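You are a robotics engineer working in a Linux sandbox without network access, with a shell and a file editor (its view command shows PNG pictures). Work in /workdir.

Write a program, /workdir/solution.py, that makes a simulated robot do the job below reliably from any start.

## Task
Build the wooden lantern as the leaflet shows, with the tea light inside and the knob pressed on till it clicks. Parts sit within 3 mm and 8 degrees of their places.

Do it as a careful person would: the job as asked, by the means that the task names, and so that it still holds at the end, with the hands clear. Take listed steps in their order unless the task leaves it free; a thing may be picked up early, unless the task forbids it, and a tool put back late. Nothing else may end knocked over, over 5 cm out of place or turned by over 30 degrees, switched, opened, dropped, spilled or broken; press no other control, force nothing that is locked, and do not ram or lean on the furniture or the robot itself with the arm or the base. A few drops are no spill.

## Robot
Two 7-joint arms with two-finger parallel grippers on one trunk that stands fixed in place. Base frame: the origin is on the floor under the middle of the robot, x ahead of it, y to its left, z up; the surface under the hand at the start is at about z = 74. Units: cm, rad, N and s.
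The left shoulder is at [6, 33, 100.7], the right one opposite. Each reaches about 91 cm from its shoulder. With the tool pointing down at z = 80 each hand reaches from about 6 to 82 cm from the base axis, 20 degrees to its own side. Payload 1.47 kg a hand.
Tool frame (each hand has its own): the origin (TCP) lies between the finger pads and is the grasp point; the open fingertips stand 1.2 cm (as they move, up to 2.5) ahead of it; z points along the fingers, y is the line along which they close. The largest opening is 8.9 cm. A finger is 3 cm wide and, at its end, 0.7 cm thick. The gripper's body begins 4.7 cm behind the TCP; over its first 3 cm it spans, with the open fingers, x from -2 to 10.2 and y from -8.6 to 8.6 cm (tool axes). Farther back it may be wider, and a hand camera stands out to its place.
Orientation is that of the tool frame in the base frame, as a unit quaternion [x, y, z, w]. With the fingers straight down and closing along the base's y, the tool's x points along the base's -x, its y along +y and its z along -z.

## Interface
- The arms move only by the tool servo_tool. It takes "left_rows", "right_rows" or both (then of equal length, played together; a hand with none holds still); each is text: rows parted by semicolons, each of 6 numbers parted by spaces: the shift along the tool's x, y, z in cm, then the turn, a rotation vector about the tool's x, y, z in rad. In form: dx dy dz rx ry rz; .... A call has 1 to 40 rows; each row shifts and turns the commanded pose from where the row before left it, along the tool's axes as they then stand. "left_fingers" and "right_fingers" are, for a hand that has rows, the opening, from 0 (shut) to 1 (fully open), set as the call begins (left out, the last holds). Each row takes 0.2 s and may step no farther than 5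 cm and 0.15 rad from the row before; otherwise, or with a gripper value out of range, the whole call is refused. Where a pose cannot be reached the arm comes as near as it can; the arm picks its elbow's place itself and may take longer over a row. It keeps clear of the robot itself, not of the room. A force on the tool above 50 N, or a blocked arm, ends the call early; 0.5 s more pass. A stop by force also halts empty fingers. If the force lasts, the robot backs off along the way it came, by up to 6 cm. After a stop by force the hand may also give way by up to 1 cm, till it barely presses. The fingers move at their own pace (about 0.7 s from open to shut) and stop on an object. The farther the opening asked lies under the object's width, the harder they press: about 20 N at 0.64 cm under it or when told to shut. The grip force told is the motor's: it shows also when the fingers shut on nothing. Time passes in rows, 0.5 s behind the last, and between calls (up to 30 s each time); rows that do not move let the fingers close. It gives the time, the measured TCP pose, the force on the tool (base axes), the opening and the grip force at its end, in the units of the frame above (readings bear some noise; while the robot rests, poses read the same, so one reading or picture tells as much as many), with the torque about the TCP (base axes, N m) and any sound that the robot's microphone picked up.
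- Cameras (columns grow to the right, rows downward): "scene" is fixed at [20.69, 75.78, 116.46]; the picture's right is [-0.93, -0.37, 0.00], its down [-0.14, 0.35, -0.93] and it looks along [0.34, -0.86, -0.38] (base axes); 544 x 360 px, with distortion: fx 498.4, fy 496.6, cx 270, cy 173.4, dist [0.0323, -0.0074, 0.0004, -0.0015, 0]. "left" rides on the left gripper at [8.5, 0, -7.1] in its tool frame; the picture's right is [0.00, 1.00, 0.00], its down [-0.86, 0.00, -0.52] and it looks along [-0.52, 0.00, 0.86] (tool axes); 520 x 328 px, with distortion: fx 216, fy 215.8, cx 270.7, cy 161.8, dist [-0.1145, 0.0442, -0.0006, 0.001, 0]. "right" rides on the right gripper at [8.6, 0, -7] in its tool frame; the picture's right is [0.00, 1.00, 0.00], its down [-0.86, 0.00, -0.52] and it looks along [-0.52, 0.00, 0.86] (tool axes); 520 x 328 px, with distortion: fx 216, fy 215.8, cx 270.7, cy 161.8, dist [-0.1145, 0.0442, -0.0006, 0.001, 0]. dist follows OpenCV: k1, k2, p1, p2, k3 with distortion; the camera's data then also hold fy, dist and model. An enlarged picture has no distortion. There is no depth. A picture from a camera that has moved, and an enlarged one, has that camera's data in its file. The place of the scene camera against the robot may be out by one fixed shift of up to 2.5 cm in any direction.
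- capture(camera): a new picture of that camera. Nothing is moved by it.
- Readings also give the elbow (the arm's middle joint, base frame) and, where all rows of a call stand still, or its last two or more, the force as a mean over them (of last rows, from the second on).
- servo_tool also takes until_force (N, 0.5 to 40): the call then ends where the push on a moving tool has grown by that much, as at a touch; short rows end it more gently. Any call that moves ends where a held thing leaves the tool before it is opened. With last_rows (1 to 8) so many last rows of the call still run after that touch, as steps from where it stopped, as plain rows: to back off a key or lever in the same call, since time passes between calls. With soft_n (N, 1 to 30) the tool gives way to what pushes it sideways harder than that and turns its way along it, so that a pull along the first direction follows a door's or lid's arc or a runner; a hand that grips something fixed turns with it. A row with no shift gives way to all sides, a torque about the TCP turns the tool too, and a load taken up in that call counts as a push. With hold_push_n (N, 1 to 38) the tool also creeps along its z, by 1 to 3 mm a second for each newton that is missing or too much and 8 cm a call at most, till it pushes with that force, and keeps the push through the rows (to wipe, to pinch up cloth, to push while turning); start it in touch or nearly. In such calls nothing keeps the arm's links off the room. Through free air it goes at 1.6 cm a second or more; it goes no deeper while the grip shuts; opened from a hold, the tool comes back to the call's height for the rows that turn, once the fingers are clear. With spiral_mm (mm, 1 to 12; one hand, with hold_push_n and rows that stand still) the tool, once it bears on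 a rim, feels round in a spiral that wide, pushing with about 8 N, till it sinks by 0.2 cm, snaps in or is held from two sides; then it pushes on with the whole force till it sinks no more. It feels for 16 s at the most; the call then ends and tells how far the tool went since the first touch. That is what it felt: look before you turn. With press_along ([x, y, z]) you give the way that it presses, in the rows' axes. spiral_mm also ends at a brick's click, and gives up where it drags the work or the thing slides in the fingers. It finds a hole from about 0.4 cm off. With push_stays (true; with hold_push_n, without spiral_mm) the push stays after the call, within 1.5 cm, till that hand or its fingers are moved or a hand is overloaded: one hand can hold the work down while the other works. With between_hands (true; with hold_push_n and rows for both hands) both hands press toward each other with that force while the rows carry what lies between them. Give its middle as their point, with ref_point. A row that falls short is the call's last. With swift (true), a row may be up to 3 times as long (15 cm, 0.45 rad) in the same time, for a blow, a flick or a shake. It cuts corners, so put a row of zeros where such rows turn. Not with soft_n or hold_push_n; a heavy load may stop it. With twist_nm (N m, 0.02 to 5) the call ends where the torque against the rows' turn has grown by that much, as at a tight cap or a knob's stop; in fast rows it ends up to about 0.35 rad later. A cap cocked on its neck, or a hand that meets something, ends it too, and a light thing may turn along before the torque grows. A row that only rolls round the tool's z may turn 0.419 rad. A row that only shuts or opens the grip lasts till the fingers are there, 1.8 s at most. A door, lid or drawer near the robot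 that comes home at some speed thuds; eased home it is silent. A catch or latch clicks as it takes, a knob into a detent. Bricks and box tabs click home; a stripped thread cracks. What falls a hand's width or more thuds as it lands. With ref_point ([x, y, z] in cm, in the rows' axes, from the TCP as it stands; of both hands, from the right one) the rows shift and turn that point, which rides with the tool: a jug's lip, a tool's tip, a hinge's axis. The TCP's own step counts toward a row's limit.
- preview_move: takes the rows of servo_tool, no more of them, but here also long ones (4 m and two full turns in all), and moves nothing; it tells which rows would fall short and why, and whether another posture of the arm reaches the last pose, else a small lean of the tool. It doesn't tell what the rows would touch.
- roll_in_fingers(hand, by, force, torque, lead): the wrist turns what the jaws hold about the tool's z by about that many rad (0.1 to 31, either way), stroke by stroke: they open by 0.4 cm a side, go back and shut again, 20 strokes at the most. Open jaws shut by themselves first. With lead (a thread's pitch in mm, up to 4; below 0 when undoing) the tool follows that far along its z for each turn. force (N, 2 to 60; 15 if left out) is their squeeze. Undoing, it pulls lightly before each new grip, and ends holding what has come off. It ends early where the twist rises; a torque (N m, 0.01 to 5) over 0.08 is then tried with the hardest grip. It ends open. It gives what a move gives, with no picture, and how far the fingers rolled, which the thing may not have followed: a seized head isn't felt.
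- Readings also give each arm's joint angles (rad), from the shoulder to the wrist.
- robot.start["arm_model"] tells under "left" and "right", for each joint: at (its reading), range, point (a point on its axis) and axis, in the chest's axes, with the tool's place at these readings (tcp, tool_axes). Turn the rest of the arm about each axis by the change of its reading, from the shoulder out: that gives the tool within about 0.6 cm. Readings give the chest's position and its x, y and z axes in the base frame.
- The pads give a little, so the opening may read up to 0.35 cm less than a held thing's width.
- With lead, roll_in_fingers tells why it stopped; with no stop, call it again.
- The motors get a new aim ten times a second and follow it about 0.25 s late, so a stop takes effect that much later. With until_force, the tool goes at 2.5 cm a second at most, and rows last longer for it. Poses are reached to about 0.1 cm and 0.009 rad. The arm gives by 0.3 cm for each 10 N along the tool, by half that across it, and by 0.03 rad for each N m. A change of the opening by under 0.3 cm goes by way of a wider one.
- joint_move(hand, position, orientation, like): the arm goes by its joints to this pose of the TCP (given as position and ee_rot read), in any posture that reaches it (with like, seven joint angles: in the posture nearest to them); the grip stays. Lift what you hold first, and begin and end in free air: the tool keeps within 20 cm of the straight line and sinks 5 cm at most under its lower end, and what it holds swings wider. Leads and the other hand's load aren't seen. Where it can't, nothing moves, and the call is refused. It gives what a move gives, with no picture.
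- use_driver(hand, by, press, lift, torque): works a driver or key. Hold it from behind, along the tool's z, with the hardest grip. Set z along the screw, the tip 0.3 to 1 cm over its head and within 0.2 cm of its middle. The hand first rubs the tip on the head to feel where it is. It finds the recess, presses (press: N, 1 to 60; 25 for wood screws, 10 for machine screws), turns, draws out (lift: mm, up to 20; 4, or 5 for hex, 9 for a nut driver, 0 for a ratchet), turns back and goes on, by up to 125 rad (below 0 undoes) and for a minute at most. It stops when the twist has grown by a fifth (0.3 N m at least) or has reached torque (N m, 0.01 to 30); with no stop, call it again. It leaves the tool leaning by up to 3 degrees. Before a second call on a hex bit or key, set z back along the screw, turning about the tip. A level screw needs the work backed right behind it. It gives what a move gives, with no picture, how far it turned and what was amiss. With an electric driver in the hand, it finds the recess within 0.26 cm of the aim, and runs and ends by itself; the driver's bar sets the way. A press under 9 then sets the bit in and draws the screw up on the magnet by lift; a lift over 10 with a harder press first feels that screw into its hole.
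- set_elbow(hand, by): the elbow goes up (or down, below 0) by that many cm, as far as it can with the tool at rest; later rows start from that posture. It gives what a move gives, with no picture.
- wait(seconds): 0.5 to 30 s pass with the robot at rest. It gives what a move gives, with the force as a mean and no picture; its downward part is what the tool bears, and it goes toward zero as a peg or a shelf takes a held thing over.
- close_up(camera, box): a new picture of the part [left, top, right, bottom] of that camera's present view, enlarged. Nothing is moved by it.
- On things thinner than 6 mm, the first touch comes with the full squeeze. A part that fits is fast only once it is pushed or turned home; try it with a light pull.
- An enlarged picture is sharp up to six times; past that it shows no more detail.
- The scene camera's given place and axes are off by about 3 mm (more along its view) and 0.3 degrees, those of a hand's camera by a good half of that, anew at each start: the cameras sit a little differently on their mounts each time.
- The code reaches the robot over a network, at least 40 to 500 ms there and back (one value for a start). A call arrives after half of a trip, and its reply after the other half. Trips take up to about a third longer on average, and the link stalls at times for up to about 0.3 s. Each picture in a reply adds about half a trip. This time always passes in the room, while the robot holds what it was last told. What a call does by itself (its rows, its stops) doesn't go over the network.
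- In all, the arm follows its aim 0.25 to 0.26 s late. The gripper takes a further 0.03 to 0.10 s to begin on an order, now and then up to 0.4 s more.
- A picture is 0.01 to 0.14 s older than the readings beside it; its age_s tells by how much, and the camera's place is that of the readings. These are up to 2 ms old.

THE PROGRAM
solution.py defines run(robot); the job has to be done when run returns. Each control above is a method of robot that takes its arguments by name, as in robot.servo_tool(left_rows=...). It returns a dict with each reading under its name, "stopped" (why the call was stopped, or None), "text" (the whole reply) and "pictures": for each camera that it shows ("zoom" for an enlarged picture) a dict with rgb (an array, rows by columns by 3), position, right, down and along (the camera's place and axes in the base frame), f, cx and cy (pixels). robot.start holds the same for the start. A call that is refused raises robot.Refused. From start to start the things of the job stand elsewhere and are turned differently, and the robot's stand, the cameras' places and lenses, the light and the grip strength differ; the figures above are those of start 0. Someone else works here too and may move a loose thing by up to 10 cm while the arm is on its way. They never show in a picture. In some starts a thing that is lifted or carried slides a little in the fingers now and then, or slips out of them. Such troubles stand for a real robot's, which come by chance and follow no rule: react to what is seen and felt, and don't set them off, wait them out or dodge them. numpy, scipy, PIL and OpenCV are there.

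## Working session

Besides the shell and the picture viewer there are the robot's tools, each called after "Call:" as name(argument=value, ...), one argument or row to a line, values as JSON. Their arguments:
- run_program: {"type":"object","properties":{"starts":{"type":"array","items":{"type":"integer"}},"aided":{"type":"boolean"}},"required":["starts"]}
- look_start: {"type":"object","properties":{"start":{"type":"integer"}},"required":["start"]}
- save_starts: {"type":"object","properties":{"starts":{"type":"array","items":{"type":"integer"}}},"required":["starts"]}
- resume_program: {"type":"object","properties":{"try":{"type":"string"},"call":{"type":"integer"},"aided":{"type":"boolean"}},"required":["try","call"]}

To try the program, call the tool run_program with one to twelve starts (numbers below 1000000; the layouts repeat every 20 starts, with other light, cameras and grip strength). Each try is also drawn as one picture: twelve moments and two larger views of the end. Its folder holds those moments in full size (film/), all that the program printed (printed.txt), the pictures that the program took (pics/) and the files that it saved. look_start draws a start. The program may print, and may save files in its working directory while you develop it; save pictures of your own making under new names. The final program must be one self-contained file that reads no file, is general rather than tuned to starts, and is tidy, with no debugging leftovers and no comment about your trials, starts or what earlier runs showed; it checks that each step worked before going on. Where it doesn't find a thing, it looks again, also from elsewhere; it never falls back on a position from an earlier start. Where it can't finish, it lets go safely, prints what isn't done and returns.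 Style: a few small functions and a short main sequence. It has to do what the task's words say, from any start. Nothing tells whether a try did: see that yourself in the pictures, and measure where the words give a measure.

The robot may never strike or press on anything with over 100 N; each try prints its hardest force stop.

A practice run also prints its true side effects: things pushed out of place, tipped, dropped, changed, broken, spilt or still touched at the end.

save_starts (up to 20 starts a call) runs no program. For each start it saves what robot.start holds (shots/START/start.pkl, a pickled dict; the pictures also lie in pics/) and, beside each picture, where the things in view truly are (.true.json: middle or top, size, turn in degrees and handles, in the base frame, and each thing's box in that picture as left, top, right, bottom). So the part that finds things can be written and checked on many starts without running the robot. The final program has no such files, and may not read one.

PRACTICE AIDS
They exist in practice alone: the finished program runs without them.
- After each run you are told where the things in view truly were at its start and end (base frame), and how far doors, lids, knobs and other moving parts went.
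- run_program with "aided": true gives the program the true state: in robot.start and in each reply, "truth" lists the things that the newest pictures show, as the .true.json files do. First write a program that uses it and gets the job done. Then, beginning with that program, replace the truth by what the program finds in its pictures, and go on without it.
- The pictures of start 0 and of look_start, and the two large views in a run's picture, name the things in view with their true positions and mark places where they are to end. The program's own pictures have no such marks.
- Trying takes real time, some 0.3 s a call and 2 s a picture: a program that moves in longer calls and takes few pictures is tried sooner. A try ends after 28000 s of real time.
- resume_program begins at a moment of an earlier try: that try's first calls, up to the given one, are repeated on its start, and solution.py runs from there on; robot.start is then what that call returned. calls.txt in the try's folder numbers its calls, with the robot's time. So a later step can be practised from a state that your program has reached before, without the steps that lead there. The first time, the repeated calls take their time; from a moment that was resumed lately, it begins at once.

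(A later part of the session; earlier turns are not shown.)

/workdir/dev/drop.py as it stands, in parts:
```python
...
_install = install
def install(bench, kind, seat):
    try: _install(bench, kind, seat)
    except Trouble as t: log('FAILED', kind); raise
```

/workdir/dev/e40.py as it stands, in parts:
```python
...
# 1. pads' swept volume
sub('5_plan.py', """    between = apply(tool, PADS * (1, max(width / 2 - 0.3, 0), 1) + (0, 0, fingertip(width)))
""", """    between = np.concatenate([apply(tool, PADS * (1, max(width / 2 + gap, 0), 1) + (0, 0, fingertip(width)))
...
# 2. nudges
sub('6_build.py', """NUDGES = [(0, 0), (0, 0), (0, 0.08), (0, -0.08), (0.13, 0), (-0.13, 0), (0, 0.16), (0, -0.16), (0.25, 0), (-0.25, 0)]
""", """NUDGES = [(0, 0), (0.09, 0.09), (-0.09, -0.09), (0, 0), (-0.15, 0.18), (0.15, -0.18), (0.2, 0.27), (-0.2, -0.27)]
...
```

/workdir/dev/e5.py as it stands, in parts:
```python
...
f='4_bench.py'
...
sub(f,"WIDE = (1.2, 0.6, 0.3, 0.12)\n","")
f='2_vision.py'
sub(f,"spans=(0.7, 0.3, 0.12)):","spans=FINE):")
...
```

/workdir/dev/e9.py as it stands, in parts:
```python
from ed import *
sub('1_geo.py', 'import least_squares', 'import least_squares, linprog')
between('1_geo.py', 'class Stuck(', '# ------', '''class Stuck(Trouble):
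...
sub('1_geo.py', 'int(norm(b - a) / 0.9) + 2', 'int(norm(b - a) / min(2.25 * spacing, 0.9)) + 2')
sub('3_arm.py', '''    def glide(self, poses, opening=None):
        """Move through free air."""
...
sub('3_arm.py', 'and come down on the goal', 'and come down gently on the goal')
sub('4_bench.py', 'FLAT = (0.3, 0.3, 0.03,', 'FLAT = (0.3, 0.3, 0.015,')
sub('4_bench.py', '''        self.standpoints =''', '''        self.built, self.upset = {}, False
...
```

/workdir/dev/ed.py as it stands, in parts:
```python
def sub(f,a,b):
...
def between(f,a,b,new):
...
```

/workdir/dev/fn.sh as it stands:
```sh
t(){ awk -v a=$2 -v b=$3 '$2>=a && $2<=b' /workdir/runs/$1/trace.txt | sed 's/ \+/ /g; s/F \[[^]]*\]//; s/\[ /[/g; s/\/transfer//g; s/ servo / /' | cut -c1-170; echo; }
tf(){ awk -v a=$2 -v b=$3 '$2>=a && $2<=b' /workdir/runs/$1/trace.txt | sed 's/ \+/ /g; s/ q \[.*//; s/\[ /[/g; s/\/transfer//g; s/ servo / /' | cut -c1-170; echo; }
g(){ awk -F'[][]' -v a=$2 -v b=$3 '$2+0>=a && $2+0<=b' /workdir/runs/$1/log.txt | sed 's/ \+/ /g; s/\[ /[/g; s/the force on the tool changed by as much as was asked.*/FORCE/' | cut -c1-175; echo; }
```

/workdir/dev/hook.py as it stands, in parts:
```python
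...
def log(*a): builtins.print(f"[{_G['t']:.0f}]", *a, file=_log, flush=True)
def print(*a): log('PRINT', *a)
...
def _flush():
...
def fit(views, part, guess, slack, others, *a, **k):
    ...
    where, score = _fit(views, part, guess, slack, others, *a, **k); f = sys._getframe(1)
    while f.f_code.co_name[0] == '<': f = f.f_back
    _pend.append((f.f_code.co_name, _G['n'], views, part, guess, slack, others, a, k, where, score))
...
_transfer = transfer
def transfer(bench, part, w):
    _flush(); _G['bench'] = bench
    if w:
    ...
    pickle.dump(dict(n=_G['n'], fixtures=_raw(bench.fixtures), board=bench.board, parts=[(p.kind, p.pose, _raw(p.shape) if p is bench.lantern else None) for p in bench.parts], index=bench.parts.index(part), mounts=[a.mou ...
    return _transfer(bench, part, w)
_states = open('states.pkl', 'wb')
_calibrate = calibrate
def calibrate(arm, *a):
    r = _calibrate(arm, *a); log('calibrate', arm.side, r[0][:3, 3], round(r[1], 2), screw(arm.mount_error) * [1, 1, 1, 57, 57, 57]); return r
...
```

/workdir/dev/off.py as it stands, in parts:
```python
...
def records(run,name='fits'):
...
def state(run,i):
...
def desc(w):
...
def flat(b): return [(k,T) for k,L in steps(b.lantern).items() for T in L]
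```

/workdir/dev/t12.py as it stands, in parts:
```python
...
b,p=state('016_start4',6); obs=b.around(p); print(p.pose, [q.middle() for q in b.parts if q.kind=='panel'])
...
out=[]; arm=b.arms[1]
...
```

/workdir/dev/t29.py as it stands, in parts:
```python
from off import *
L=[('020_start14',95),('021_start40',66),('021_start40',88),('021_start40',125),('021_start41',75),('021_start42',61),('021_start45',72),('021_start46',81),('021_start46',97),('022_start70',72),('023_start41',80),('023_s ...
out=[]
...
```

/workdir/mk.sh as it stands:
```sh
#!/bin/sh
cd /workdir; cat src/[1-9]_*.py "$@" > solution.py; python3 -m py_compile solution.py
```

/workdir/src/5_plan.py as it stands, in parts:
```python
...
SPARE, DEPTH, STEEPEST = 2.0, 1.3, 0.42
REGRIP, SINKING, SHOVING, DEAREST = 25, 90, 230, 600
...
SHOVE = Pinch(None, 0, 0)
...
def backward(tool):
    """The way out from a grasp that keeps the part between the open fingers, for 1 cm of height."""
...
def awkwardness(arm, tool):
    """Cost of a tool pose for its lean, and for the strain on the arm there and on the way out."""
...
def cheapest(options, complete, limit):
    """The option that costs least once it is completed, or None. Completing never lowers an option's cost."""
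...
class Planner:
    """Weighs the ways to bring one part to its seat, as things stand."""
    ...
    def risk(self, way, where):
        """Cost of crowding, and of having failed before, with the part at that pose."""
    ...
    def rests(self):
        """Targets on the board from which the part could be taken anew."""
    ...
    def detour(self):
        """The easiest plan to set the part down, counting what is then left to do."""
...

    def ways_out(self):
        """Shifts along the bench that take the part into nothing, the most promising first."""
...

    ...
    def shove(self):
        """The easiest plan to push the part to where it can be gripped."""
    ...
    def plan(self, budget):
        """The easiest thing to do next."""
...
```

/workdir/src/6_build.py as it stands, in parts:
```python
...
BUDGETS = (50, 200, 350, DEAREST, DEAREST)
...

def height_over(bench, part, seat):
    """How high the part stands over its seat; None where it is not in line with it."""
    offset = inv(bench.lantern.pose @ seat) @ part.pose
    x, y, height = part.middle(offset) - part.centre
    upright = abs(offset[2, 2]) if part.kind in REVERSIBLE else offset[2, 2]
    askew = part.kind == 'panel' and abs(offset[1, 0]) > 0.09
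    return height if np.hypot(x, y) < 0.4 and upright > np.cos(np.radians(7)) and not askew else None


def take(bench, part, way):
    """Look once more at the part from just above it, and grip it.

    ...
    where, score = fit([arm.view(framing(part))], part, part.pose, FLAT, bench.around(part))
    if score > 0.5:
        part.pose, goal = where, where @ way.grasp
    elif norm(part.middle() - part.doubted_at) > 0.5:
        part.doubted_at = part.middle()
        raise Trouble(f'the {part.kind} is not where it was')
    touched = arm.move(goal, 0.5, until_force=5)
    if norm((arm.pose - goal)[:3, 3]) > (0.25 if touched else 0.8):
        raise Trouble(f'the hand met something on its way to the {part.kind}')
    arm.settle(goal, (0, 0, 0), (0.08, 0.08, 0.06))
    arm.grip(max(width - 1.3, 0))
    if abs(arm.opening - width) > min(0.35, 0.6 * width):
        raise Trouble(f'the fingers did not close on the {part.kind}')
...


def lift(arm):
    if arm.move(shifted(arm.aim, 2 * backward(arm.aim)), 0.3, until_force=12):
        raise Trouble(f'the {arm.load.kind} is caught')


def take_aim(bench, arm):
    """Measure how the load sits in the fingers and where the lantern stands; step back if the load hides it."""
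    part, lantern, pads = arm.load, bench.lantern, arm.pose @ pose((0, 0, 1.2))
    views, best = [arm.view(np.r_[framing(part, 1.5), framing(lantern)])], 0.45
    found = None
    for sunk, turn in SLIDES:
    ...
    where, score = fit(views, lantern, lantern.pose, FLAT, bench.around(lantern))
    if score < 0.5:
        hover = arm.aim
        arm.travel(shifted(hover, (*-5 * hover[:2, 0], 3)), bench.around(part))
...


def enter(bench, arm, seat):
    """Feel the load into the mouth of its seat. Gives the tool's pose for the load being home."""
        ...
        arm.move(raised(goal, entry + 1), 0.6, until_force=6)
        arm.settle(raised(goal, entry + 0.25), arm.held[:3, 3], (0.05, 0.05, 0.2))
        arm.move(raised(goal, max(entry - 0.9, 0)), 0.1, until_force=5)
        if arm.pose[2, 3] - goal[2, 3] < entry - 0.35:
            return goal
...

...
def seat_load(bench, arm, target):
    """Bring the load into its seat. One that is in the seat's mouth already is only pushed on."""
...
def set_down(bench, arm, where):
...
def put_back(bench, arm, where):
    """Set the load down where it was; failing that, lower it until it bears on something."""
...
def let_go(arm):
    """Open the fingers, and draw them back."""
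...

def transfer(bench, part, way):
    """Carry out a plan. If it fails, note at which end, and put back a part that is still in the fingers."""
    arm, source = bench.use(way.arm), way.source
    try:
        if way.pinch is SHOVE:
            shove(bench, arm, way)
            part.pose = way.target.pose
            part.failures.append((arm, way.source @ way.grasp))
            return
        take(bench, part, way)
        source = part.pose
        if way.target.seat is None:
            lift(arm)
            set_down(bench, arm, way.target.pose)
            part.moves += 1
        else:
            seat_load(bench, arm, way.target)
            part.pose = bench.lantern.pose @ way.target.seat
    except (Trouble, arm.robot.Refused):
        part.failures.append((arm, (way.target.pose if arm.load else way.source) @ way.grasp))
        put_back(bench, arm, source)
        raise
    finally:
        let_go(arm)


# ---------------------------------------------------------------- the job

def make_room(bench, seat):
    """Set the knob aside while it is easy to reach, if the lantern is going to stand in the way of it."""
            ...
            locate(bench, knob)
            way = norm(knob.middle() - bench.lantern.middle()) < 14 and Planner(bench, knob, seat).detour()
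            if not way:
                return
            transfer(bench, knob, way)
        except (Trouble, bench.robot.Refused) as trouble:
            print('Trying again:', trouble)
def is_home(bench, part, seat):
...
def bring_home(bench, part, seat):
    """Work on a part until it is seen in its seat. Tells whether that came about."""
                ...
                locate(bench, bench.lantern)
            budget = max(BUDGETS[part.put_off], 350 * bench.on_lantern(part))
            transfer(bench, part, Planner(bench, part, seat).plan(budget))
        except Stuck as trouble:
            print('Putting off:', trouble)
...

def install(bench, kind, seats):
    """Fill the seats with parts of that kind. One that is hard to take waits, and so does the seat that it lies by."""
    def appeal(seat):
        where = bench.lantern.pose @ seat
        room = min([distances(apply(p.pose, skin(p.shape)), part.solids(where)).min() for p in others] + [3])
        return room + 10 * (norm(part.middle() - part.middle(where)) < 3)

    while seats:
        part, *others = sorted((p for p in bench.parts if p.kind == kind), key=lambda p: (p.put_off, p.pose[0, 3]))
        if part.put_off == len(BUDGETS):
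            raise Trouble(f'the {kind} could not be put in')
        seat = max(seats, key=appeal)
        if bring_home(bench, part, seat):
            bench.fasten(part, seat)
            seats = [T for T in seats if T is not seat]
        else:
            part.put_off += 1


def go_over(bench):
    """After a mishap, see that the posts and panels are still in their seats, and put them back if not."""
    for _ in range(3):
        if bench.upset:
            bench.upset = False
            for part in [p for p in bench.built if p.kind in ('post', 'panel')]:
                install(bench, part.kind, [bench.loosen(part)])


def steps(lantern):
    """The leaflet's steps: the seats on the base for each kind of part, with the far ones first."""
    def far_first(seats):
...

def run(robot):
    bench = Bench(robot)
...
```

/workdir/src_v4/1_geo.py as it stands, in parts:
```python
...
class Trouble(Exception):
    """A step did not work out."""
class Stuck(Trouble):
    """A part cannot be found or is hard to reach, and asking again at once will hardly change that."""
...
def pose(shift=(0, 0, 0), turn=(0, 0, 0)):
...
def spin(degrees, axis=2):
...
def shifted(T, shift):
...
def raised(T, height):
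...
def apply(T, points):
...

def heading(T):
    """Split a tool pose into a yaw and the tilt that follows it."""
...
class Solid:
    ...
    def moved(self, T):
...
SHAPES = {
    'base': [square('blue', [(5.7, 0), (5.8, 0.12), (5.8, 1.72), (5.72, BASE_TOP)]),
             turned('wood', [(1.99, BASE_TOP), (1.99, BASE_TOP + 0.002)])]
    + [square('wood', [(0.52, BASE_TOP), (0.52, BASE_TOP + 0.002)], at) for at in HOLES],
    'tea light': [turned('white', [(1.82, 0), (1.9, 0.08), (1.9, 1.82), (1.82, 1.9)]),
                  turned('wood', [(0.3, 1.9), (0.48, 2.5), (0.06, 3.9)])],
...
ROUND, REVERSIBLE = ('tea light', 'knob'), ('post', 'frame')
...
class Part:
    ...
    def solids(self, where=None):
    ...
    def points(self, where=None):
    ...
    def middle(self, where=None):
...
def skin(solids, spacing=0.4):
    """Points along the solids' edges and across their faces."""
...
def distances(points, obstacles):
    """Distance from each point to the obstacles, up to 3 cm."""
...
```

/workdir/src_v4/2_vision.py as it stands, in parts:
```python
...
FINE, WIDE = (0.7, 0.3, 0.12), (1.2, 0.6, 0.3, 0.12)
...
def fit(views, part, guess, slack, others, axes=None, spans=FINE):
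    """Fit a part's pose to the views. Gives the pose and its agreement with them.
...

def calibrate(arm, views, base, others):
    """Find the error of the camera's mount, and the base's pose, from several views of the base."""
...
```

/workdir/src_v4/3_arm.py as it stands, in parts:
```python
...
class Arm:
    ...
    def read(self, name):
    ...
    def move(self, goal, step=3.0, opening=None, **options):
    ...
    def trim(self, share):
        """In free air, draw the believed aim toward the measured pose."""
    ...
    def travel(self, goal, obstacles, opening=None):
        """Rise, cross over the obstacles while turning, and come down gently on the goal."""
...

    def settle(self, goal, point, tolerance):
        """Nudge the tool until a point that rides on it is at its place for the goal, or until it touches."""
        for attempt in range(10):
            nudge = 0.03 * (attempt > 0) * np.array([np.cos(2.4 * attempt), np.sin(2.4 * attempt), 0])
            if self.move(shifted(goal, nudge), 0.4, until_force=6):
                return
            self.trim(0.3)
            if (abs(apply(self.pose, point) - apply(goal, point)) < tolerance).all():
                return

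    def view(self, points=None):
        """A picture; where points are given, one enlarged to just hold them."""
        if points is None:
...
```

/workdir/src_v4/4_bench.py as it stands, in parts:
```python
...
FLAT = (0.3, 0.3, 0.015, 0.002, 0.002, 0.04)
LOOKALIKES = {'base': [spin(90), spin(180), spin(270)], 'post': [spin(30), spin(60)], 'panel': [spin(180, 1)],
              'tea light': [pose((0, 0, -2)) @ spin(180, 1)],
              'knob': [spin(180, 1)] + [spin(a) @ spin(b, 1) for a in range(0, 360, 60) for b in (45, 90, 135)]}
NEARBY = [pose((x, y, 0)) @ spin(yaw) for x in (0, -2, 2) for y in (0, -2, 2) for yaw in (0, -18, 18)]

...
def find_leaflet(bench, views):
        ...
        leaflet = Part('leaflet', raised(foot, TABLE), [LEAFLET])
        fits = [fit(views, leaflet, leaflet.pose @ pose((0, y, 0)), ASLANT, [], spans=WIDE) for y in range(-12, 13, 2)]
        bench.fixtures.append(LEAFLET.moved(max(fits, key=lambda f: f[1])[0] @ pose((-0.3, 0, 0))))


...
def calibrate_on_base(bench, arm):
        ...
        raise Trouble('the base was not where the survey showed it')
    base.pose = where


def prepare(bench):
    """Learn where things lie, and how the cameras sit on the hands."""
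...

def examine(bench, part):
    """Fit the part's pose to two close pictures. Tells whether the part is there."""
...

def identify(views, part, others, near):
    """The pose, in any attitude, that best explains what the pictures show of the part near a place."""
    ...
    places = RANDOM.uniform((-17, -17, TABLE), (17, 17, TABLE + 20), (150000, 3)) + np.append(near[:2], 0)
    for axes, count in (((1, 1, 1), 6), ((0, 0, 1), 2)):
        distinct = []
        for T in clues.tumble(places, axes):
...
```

```bash
cd /workdir/dev; . ./fn.sh; g 023_start43 0 99999 | grep -v "fit#" | awk 'NR>14' | cut -c1-150 | head -70
```

```text
[600] stop 262 travel/set_down/put_back [51.24, -1.55, 95.34] [0.2, 0.2, 7.1] stopped in row 12 (left hand): FORCE
[604] stop 264 travel/set_down/put_back [51.29, -1.53, 95.45] [1.6, -0.9, 6.7] stopped in row 10 (left hand): FORCE
[610] stop 265 put_back/transfer/transfer [51.35, -1.7, 88.7] [-0.9, -0.4, 4.4] stopped in row 20 (left hand): FORCE
[614] PRINT Trying again: the lantern is not where it was
[641] identify panel near [54.84 0.98 84.96] s=1.00 at [65.18 -5.82 75.12] z [-0.02 -1. -0.01] err [0.08 0.18 0.02] tyaw 178.0 ttilt 90 cpu 3
[670] PRINT Putting off: the panel is hard to take where it lies
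[705] plan panel l w0.4 cost 8 seat pick [53 16 85] yaw 90 lean 0 [43 -20 0 47 -70] put [54 -5 87] yaw 185 lean 0 [55 -38 0 60 43] call 299
[726] DROP panel [53.38 9.87 94.77]
[731] PRINT Trying again: the panel slipped out of the fingers
[757] identify panel near [53.4 9.86 94.78] s=0.95 at [53.75 6.62 78.64] z [-0.09 -0.83 0.55] err [0.05 0.12 -0.16] tyaw -17.0 ttilt 57 cpu 3
[784] PRINT Putting off: the panel is hard to take where it lies
[815] plan panel l w0.4 cost 8 seat pick [57 16 85] yaw 90 lean 0 [47 -18 0 50 -71] put [54 -5 87] yaw 185 lean 0 [55 -38 0 60 43] call 341
[892] plan panel l w0.4 cost 3 seat pick [61 16 85] yaw 90 lean -0 [51 -17 0 53 -73] put [50 -2 87] yaw 95 lean 0 [50 -38 0 54 -47] call 377
[919] stop 390 enter/seat_load/transfer [50.01, -1.52, 97.26] [0.3, -0.1, 0.9] stopped in row 10 (left hand): FORCE
[938] stop 404 enter/seat_load/transfer [49.82, -1.46, 97.31] [0.2, -1.1, 0.7] stopped in row 10 (left hand): FORCE
[947] stop 410 enter/seat_load/transfer [49.79, -1.45, 97.28] [0.2, 0.4, 1.5] stopped in row 9 (left hand): FORCE
[955] stop 415 enter/seat_load/transfer [49.96, -1.47, 97.28] [-0.2, 0.1, 0.5] stopped in row 9 (left hand): FORCE
[967] stop 423 enter/seat_load/transfer [49.88, -1.28, 97.29] [0.3, -0.1, 1.1] stopped in row 10 (left hand): FORCE
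[975] stop 428 enter/seat_load/transfer [49.93, -1.41, 97.31] [0.1, 0.1, 0.9] stopped in row 10 (left hand): FORCE
[985] stop 435 enter/seat_load/transfer [49.85, -1.35, 97.31] [0.3, 0.1, 0.2] stopped in row 10 (left hand): FORCE
[995] stop 441 enter/seat_load/transfer [50.04, -1.32, 97.32] [-0.1, -0.1, 1.1] stopped in row 9 (left hand): FORCE
[1005] stop 448 enter/seat_load/transfer [50.03, -1.12, 97.31] [0.3, -0.8, 1.8] stopped in row 8 (left hand): FORCE
[1012] stop 453 enter/seat_load/transfer [49.93, -1.56, 97.33] [0.4, 0.2, 1.8] stopped in row 8 (left hand): FORCE
[1022] stop 457 set_down/put_back/transfer [61.01, 16.51, 86.36] [0.7, 1.3, -0.4] stopped in row 5 (left hand): FORCE
[1026] PRINT Trying again: the panel does not go into its seat
[1042] plan panel l w0.4 cost 4 seat pick [61 16 85] yaw 90 lean 0 [51 -17 0 53 -72] put [50 -1 87] yaw -85 lean 0 [50 -38 0 54 133] call 468
[1152] identify panel near [49.83 -1.41 81.87] s=0.79 at [49.11 1.03 82.59] z [-0.09 0.75 -0.65] err [0.01 0.13 -0.11] tyaw 96.0 ttilt 49 cpu 6
[1217] identify base near [54. -1.01 75.79] s=0.58 at [54.02 -1.02 75.99] z [0. -0.06 1. ] err [0.02 0.08 0.19] tyaw -85.0 ttilt 0 cpu 32
[1323] identify base near [51.2 -1. 74. ] s=0.03 at [50.24 1.76 78.11] z [-0.92 0.03 0.4 ] err [-3.76 2.86 2.31] tyaw -85.0 ttilt 0 cpu 30
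[1381] identify base near [70.4 -19.8 74. ] s=0.08 at [59.19 -2.29 79.72] z [-0.81 -0.58 0.07] err [5.19 -1.19 3.92] tyaw -85.0 ttilt 0 cpu 28
[1433] identify base near [70.8 38.2 74. ] s=0.04 at [68.59 42.99 77.12] z [-0.52 -0.83 0.22] cpu 23
[1478] identify base near [62.4 47. 74. ] s=0.05 at [67.38 44.14 77.69] z [-0.46 -0.77 0.45] cpu 23
[1478] PRINT Putting off: the base is not to be found
[1555] identify base near [54. -1.01 75.79] s=0.08 at [50.24 0.09 77.99] z [0.89 0.03 -0.46] err [-3.76 1.19 2.19] tyaw -85.0 ttilt 0 cpu 23
[1626] identify base near [51.6 -3. 74. ] s=0.06 at [50.06 -0.22 77.56] z [-0.92 -0.11 0.39] err [-3.94 0.88 1.76] tyaw -85.0 ttilt 0 cpu 27
[1674] identify base near [70.8 40.2 74. ] s=0.10 at [69.08 42.78 77.07] z [0.43 0.81 -0.4 ] cpu 27
[1734] identify base near [69.6 -16.6 74. ] s=0.07 at [59.05 -1.94 79.63] z [-0.78 -0.56 0.3 ] err [5.05 -0.84 3.83] tyaw -85.0 ttilt 0 cpu 33
[1788] identify base near [64.8 51. 74. ] s=0.20 at [68.67 45.57 78.01] z [0.36 0.64 -0.68] cpu 27
[1788] PRINT Putting off: the base is not to be found
[1848] identify panel near [53.73 6.65 78.59] s=0.76 at [53.6 8.18 76.73] z [-0.72 -0.69 0. ] err [0. 0.18 -0.17] tyaw -46.0 ttilt 90 cpu 3
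[1910] identify base near [54. -1.01 75.79] s=0.08 at [50.1 -2.38 77.27] z [0.89 0.02 -0.45] err [-3.9 -1.28 1.47] tyaw -85.0 ttilt 0 cpu 27
[1986] identify base near [50.8 0.6 74. ] s=0.56 at [54.04 -1. 75.94] z [0. -0.07 1. ] err [0.04 0.1 0.14] tyaw -85.0 ttilt 0 cpu 29
[2072] identify base near [70. -16.6 74. ] s=0.11 at [57.79 -0.37 79.02] z [-0.85 -0.51 0.16] err [3.79 0.73 3.22] tyaw -85.0 ttilt 0 cpu 34
[2126] identify base near [71.2 38.6 74. ] s=0.05 at [68.57 43.53 78.46] z [-0.44 -0.82 0.37] cpu 27
[2175] identify base near [62.4 47. 74. ] s=0.15 at [67.75 45.15 77.57] z [0.4 0.69 -0.6 ] cpu 22
[2175] PRINT Putting off: the base is not to be found
[2257] identify base near [54. -1.01 75.79] s=0.56 at [53.95 -1.22 76. ] z [0. -0.06 1. ] err [-0.05 -0.12 0.2 ] tyaw -85.0 ttilt 0 cpu 26
[2354] identify base near [50.4 1.8 74. ] s=0.12 at [51.96 -0.18 79.01] z [0.61 -0.73 -0.31] err [-2.04 0.92 3.21] tyaw -85.0 ttilt 0 cpu 28
[2413] identify base near [70. -16.2 74. ] s=0.10 at [58.1 -1.3 78.48] z [-0.83 -0.55 0.1 ] err [4.1 -0.2 2.68] tyaw -85.0 ttilt 0 cpu 29
[2465] identify base near [60. -5.4 74. ] s=0.08 at [56.86 -1.3 76.55] z [-0.7 -0.64 0.31] err [2.86 -0.2 0.75] tyaw -85.0 ttilt 0 cpu 33
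[2520] identify base near [70.8 38.2 74. ] s=0.12 at [77.38 49.71 78.1 ] z [0.27 -0.61 -0.75] cpu 30
[2520] PRINT Putting off: the base is not to be found
[2606] identify base near [54. -1.01 75.79] s=0.56 at [54.02 -1.03 75.92] z [0. -0.06 1. ] err [0.02 0.07 0.12] tyaw -85.0 ttilt 0 cpu 27
[2707] identify base near [50.8 -0.6 74. ] s=0.58 at [54.04 -0.98 75.94] z [0. -0.07 1. ] err [0.04 0.12 0.14] tyaw -85.0 ttilt 0 cpu 29
[2783] identify base near [70.4 40.2 74. ] s=0.05 at [68.53 53.5 75.87] z [0.25 0.61 0.75] cpu 28
[2841] identify base near [70. -16.6 74. ] s=0.13 at [57.35 -1.03 76.09] z [-0.86 -0.48 0.18] err [3.35 0.07 0.29] tyaw -85.0 ttilt 0 cpu 35
[2898] identify base near [64.8 51. 74. ] s=0.11 at [69.19 43.87 77.57] z [0.39 0.74 -0.56] cpu 29
[2898] PRINT Putting off: the base is not to be found
[2987] identify base near [54. -1.01 75.79] s=0.57 at [54.04 -1.02 75.98] z [0. -0.06 1. ] err [0.04 0.08 0.18] tyaw -85.0 ttilt 0 cpu 33
[3094] identify base near [50.8 0.6 74. ] s=0.58 at [54.04 -1.01 75.95] z [0. -0.07 1. ] err [0.04 0.09 0.15] tyaw -85.0 ttilt 0 cpu 30
[3180] identify base near [70. -16.6 74. ] s=0.12 at [57.57 -0.9 76.56] z [0.82 0.55 -0.14] err [3.57 0.2 0.76] tyaw -85.0 ttilt 0 cpu 36
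[3236] identify base near [70.4 39. 74. ] s=0.13 at [68.8 42.68 76.85] z [0.43 0.82 -0.37] cpu 31
[3287] identify base near [62. 47.8 74. ] s=0.04 at [67.59 44.46 78.08] z [-0.41 -0.78 0.47] cpu 32
[3287] PRINT Putting off: the base is not to be found
[3385] identify base near [54. -1.01 75.79] s=0.48 at [53.94 -1.23 75.85] z [0.01 -0. 1. ] err [-0.06 -0.13 0.05] tyaw -85.0 ttilt 0 cpu 30
[3486] identify base near [50.4 1.4 74. ] s=0.58 at [54.04 -1.02 75.98] z [0.01 -0.06 1. ] err [0.04 0.08 0.18] tyaw -85.0 ttilt 0 cpu 32
[3571] identify base near [70.4 -16.2 74. ] s=0.09 at [58.75 -1.61 79.94] z [0.84 0.53 -0.16] err [4.75 -0.51 4.14] tyaw -85.0 ttilt 0 cpu 32
[3622] identify base near [60. -5.8 74. ] s=0.54 at [53.92 -1.22 76.16] z [0.01 -0.06 1. ] err [-0.08 -0.12 0.36] tyaw -85.0 ttilt 0 cpu 30
[3708] identify base near [70.8 38.2 74. ] s=0.05 at [69.01 43.51 79.13] z [-0.43 -0.83 0.36] cpu 34
[3708] PRINT Putting off: the base is not to be found
```

```bash
cd /workdir/dev; grep -h "calibrate" ../runs/02[2-3]*/log.txt | awk '{print $6}' | tr -d ']' | sort | uniq -c | head -20; cat > e41.py <<'EOF'
from ed import *
sub('2_vision.py', '''def calibrate(arm, views, base, others):''', '''def best_fit(views, part, guesses, slack, others):
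    return max((fit(views, part, T, slack, others, spans=WIDE) for T in guesses), key=lambda found: found[1])


def calibrate(arm, views, base, others):''')
sub('4_bench.py', '''        fits = [fit(views, leaflet, leaflet.pose @ pose((0, y, 0)), ASLANT, [], spans=WIDE) for y in range(-12, 13, 2)]
        bench.fixtures.append(LEAFLET.moved(max(fits, key=lambda f: f[1])[0] @ pose((-0.3, 0, 0))))
''', '''        where, _ = best_fit(views, leaflet, [leaflet.pose @ pose((0, y, 0)) for y in range(-12, 13, 2)], ASLANT, [])
        bench.fixtures.append(LEAFLET.moved(where @ pose((-0.3, 0, 0))))
''')
between('4_bench.py', 'def examine(bench, part):', 'def identify(', '''def refit_lantern(bench, views, or_base=False):
    """Fit the lantern, flat on the board and near its last pose. Tells whether it fits, as a whole or by its base."""
    lantern, others = bench.lantern, bench.around(bench.lantern)
    guesses = pose((*lantern.pose[:2, 3], bench.board[2, 3])) @ spin(yaw_of(lantern.pose)) @ NEARBY
    where, score = best_fit(views, lantern, guesses[:1], ASLANT, others)
    if score < 0.75:
        where, score = best_fit(views, lantern, guesses, ASLANT, others)
    if score < 0.6 and or_base:
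        pieces = lantern.solids(where)[len(SHAPES['base']):]
        where, score = best_fit(views, Part('base', where), guesses, ASLANT, others + pieces)
    lantern.pose = where if score > 0.5 else lantern.pose
    return score > 0.5


def examine(bench, part):
    """Fit the part's pose to two close pictures. Tells whether the part is there."""
    views, point = [], np.append(part.middle()[:2], (part.middle()[2] + part.points()[:, 2].max()) / 2)
    arm = bench.arm_for(point)
    for yaw, tilt in ((90 * arm.sign, 35), (180, 15)):
        look(arm, point, 22, bench.around(), yaw, tilt)
        views.append(arm.view(framing(part)))
    if part is bench.lantern:
        return refit_lantern(bench, views, or_base=True)
    guesses = lookalikes(part, part.pose) if part.kind == 'knob' else [part.pose]
    where, score = best_fit(views, part, guesses, ROUGH, bench.around(part))
    if score < 0.6:
        return False
    part.pose = where
    if bench.on_lantern(part):
        where, score = fit(views, bench.lantern, bench.lantern.pose, FLAT, bench.around(bench.lantern))
        bench.lantern.pose = where if score > 0.6 else bench.lantern.pose
    else:
        part.pose = settled(part, bench.fixtures)
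    if part.kind in ROUND:
        part.pose = part.pose @ spin(np.degrees(np.arctan2(part.pose[2, 1], part.pose[2, 0])))
    return True


''')
sub('1_geo.py', '''def heading(T):''', '''def yaw_of(T):
    return np.degrees(np.arctan2(T[1, 0], T[0, 0]))


def heading(T):''')
sub('4_bench.py', '''    for axes, count in (((1, 1, 1), 6), ((0, 0, 1), 2)):
''', '''    for axes, count in [((0, 0, 1), 2)] + [((1, 1, 1), 6)] * (part.kind != 'base'):
''')
sub('4_bench.py', '''LOOKALIKES = {'base': [spin(90), spin(180), spin(270)], ''', '''LOOKALIKES = {'base': [spin(90), spin(180), spin(270)], ''')
sub('4_bench.py', '''NEARBY = [pose((x, y, 0)) @ spin(yaw) for x in (0, -2, 2) for y in (0, -2, 2) for yaw in (0, -18, 18)]''',
 '''NEARBY = np.array([pose((x, y, 0)) @ spin(yaw) for x in (0, -2, 2) for y in (0, -2, 2) for yaw in (0, -18, 18)])''')
between('3_arm.py', '    def settle(self', '    def view(', '''    def settle(self, goal, point, tolerance):
        """Nudge the tool until a point that rides on it is at its place for the goal. Tells whether it touched."""
        for attempt in range(10):
            nudge = 0.03 * (attempt > 0) * np.array([np.cos(2.4 * attempt), np.sin(2.4 * attempt), 0])
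            if self.move(shifted(goal, nudge), 0.4, until_force=6) or norm(self.read('wrist_force')) > 4:
                return True
            self.trim(0.3)
            if (abs(apply(self.pose, point) - apply(goal, point)) < tolerance).all():
                break
        return False

''')
between('6_build.py', 'def height_over(', 'def take(', '''def height_over(bench, part, seat):
    """How high the part stands over its seat; None where it is not in line with it."""
    offset = inv(bench.lantern.pose @ seat) @ part.pose
    x, y, height = part.middle(offset) - part.centre
    upright = abs(offset[2, 2]) if part.kind in REVERSIBLE else offset[2, 2]
    leaning = upright < np.cos(np.radians(2.5 if part.kind == 'post' else 7))
    aside = max(abs(x) / 2, abs(y), 4.5 * abs(offset[1, 0])) if part.kind == 'panel' else np.hypot(x, y)
    return None if leaning or aside > 0.4 else height


''')
between('6_build.py', 'def lift(arm):', 'def take_aim(', '''def lift(arm):
    """Draw the load up gently; one that does not come is left as it was."""
    start, kind = arm.aim, arm.load.kind
    if arm.move(shifted(start, 2 * backward(start)), 0.3, until_force=12):
        arm.move(start, 0.3)
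        arm.load = None
        raise Trouble(f'the {kind} is caught')


''')
between('6_build.py', '''    if score < 0.5:
        hover = arm.aim''', 'def enter(', '''    if score > 0.5:
        lantern.pose = where
        return
    hover = inv(lantern.pose) @ arm.aim
    arm.travel(shifted(arm.aim, (*-5 * arm.aim[:2, 0], 3)), bench.around(part))
    if not refit_lantern(bench, [arm.view(framing(lantern, 2))]):
        raise Trouble('the lantern is not as it was')
    arm.travel(lantern.pose @ hover, bench.around(part))


''')
sub('6_build.py', '''        arm.settle(raised(goal, entry + 0.25), arm.held[:3, 3], (0.05, 0.05, 0.2))
        arm.move(raised(goal, max(entry - 0.9, 0)), 0.1, until_force=5)
''', '''        if not arm.settle(raised(goal, entry + 0.25), arm.held[:3, 3], (0.05, 0.05, 0.2)):
            arm.move(raised(goal, max(entry - 0.9, 0)), 0.1, until_force=5)
''')
sub('5_plan.py', '''    def ways_out(self):''', '''    def refuge(self, way):
        """The pose in which the part is best set down on the board, held as it is."""
        ends = [t._replace(cost=t.cost + awkwardness(way.arm, t.pose @ way.grasp))
                for t in self.rests() if (t.pose @ way.grasp)[2, 2] < -STEEPEST]
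        best = cheapest(ends, lambda t, limit: t._replace(cost=t.cost + self.risk(way, t.pose)), DEAREST)
        return (best or way).pose if best else way.source

    def ways_out(self):''')
sub('5_plan.py', "return (best or way).pose if best else way.source", "return best.pose if best else way.source")
between('6_build.py', 'def transfer(', '# ---------------------------------------------------------------- the job', '''def transfer(bench, part, way):
    """Carry out a plan. If it fails, note at which end, and put down a part that is still in the fingers."""
    arm, off_lantern = bench.use(way.arm), bench.on_lantern(part)
    try:
        if way.pinch is SHOVE:
            shove(bench, arm, way)
            part.pose = way.target.pose
            part.failures.append((arm, way.source @ way.grasp))
            return
        take(bench, part, way)
        way = way._replace(source=part.pose)
        if way.target.seat is None:
            lift(arm)
            set_down(bench, arm, way.target.pose)
            part.moves += 1
        else:
            seat_load(bench, arm, way.target)
            part.pose = bench.lantern.pose @ way.target.seat
    except (Trouble, arm.robot.Refused):
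        part.failures.append((arm, (way.target.pose if arm.load else way.source) @ way.grasp))
        if arm.load:
            put_back(bench, arm, Planner(bench, part, way.target.pose).refuge(way) if off_lantern else way.source)
        raise
    finally:
        let_go(arm)


''')
between('6_build.py', 'def install(', 'def steps(', '''def install(bench, kind, seats):
    """Fill one of the seats with a part of that kind. One that is hard to take waits, and so does the seat it lies by."""
    def appeal(seat):
        where = bench.lantern.pose @ seat
        room = min([distances(apply(p.pose, skin(p.shape)), part.solids(where)).min() for p in others] + [3])
        return room + 10 * (norm(part.middle() - part.middle(where)) < 3)

    part, *others = sorted((p for p in bench.parts if p.kind == kind),
                           key=lambda p: (p.put_off, not bench.on_lantern(p), p.pose[0, 3]))
    if part.put_off == len(BUDGETS):
        raise Trouble(f'the {kind} could not be put in')
    seat = max(seats, key=appeal)
    if bring_home(bench, part, seat):
        bench.fasten(part, seat)
    else:
        part.put_off += 1


def go_over(bench):
    """After a mishap, once nothing lies on the lantern, count each post or panel that has left its seat as loose."""
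    if bench.upset and not any(map(bench.on_lantern, bench.parts)) and all(p.kind != 'frame' for p in bench.built):
        bench.upset = False
        for part in [p for p in bench.built if p.kind in ('post', 'panel')]:
            seat = bench.loosen(part)
            with contextlib.suppress(Trouble, bench.robot.Refused):
                if examine(bench, part) and is_home(bench, part, seat):
                    bench.fasten(part, seat)


''')
between('6_build.py', 'def run(robot):', None, '''def build(bench):
    """Work on the first of the leaflet's steps that has a free seat, until there is none."""
    leaflet = steps(bench.lantern)
    make_room(bench, leaflet['knob'][0])
    for _ in range(50):
        free = [(kind, T) for kind in leaflet for T in leaflet[kind] if all(T is not U for U in bench.built.values())]
        if not free:
            return
        install(bench, free[0][0], [T for kind, T in free if kind == free[0][0]])
        go_over(bench)
    raise Trouble('the parts do not stay in their seats')


def run(robot):
    bench = Bench(robot)
    try:
        prepare(bench)
        build(bench)
        print('The lantern is built.')
    except (Trouble, robot.Refused) as trouble:
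        left = [part.kind for part in bench.parts if part is not bench.lantern]
        print(f'Not done: {trouble}. Not in place:', ', '.join(left) or 'all parts')
    for arm in bench.arms:
        with contextlib.suppress(Trouble, robot.Refused):
            park(arm, bench.around())
''')
EOF
python3 e41.py; cd ..; ./mk.sh; grep -n "off_lantern" src/*
```

```text
      1 -11.43
      1 -11.58
      2 -16.39
      1 -16.44
      1 -16.51
      1 -16.54
      1 -16.68
      1 74.78
      1 74.81
      3 74.83
      1 74.84
      1 74.85
      2 74.86
      2 74.87
      1 74.88
      2 74.89
      4 74.9
      1 74.91
      1 74.94
src/6_build.py:162:    arm, off_lantern = bench.use(way.arm), bench.on_lantern(part)
src/6_build.py:181:            put_back(bench, arm, Planner(bench, part, way.target.pose).refuge(way) if off_lantern else way.source)
```

```bash
cd /workdir/dev; cat > e42.py <<'EOF'
from ed import *
sub('6_build.py', '''def transfer(bench, part, way):''', '''def transfer(planner, way):''')
sub('6_build.py', '''    arm, off_lantern = bench.use(way.arm), bench.on_lantern(part)
''', '''    bench, part = planner.bench, planner.part
    arm, lay_on_lantern = bench.use(way.arm), bench.on_lantern(part)
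''')
sub('6_build.py', "Planner(bench, part, way.target.pose).refuge(way) if off_lantern else way.source", "planner.refuge(way) if lay_on_lantern else way.source")
sub('6_build.py', '''            way = norm(knob.middle() - bench.lantern.middle()) < 14 and Planner(bench, knob, seat).detour()
            if not way:
                return
            transfer(bench, knob, way)
''', '''            planner = Planner(bench, knob, seat)
            way = norm(knob.middle() - bench.lantern.middle()) < 14 and planner.detour()
            if not way:
                return
            transfer(planner, way)
''')
sub('6_build.py', '''            budget = max(BUDGETS[part.put_off], 350 * bench.on_lantern(part))
            transfer(bench, part, Planner(bench, part, seat).plan(budget))
''', '''            planner = Planner(bench, part, seat)
            transfer(planner, planner.plan(max(BUDGETS[part.put_off], 350 * bench.on_lantern(part))))
''')
sub('4_bench.py', '''    base.pose = where


def prepare''', '''    base.pose, bench.board[2, 3] = where, where[2, 3]


def prepare''')
s=open('hook.py').read()
s=s.replace("def transfer(bench, part, w):\n","def transfer(planner, w):\n    bench, part = planner.bench, planner.part\n").replace("return _transfer(bench, part, w)","return _transfer(planner, w)")
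s=s.replace("while f.f_code.co_name[0] == '<': f = f.f_back","while f.f_code.co_name[0] == '<' or f.f_code.co_name == 'best_fit': f = f.f_back")
s=s.replace("_calibrate = calibrate\n","""_go_over = go_over
def go_over(bench):
    n, u = len(bench.built), bench.upset; _go_over(bench); _flush()
    if u and not bench.upset: log('go_over', n, '->', len(bench.built))
_calibrate = calibrate
""")
open('hook.py','w').write(s)
s=open('drop.py').read()
s=s.replace("    try: _install(bench, kind, seat)\n","    if _G['t'] > 3600: raise Trouble('dev time cap')\n    try: _install(bench, kind, seat)\n")
s+='''_locate = locate
def locate(bench, part):
    if _G['t'] > 3600: raise Stuck('dev time cap')
    _locate(bench, part)
'''
open('drop.py','w').write(s)
EOF
python3 e42.py; cd ..; ./mk.sh; cd dev; cat > t40.py <<'EOF'
from off import *
from multiprocessing import Pool
def one(a):
    run,n=a; S=list(records(run,'states')); i=[s['n'] for s in S].index(n)
    b,p=state(run,i); st=flat(b); out=[]
    for seat in [T for k,T in st if k==p.kind][-1:]:
        t=time.process_time(); P=Planner(b,p,seat)
        try: w=P.plan(DEAREST)
        except Stuck: w=None
        out.append(f"{run} {n} {p.kind} {p.middle()} z{p.pose[:3,2]} {desc(w)} cpu {time.process_time()-t:.0f}")
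        if w and w.pinch is not SHOVE: out.append(f"   refuge {p.middle(P.refuge(w))} {P.refuge(w)[:3,2]}")
        out.append('   others '+' '.join(f"{q.middle()} n{q.pose[:3,1]}" for q in b.parts if q.kind=='panel' and q is not p))
    return '\n'.join(out)
with Pool(2) as P:
    for o in P.imap(one,[('023_start45',432),('023_start45',451),('023_start44',446),('023_start44',668)]): print(o)
EOF
python3 t40.py
```

```text
023_start45 432 panel [41.43 16.26 81.15] z[0.42 0.   0.91] l w7.3 cost 114 rest pick [38.7 16.3 78.9] yaw -0 lean 12 put [ 45.3 -24.5  77.3] yaw 45 lean -52 cpu 17
   refuge [ 47.52 -22.23  75.8 ] [0.71 0.71 0.  ]
   others [43.29 16.13 80.04] n[-1.   -0.    0.08] [51.05  2.23 78.43] n[0.97 0.14 0.19]
023_start45 451 panel [41.68 16.27 81.05] z[ 0.37 -0.    0.93] l w7.3 cost 129 rest pick [40.2 16.3 81.4] yaw -0 lean 23 put [ 47.6 -32.4  77.3] yaw 90 lean -45 cpu 13
   refuge [ 47.52 -22.23  75.8 ] [0.71 0.71 0.  ]
   others [43.29 16.13 80.04] n[-1.   -0.    0.08] [51.05  2.23 78.43] n[0.97 0.14 0.19]
023_start44 446 panel [52.39 21.12 79.93] z[0.08 0.   1.  ] l w0 cost 244 rest pick [52.4 14.9 85.9] yaw 180 lean 0 put [52.4 19.9 85.9] yaw 180 lean 0 cpu 23
   others [51.3  19.64 79.83] n[ 0.97  0.02 -0.25] [43.15 21.11 76.49] n[ 0. -0. -1.] [56.02 20.91 80.08] n[-1.  0. -0.]
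023_start44 668 panel [51.91 19.62 79.85] z[-0.  1. -0.] r w0.4 cost 163 rest pick [52.3 14.6 83.3] yaw 269 lean -15 put [ 50.7 -23.1  80.8] yaw 186 lean -12 cpu 6
   refuge [ 55.78 -25.58  78.33] [ 1. -0. -0.]
   others [52.4  21.02 79.98] n[-1.   -0.    0.08]
```

```bash
cd /workdir; ./mk.sh dev/hook.py dev/drop.py
```

```text
(no output)
```

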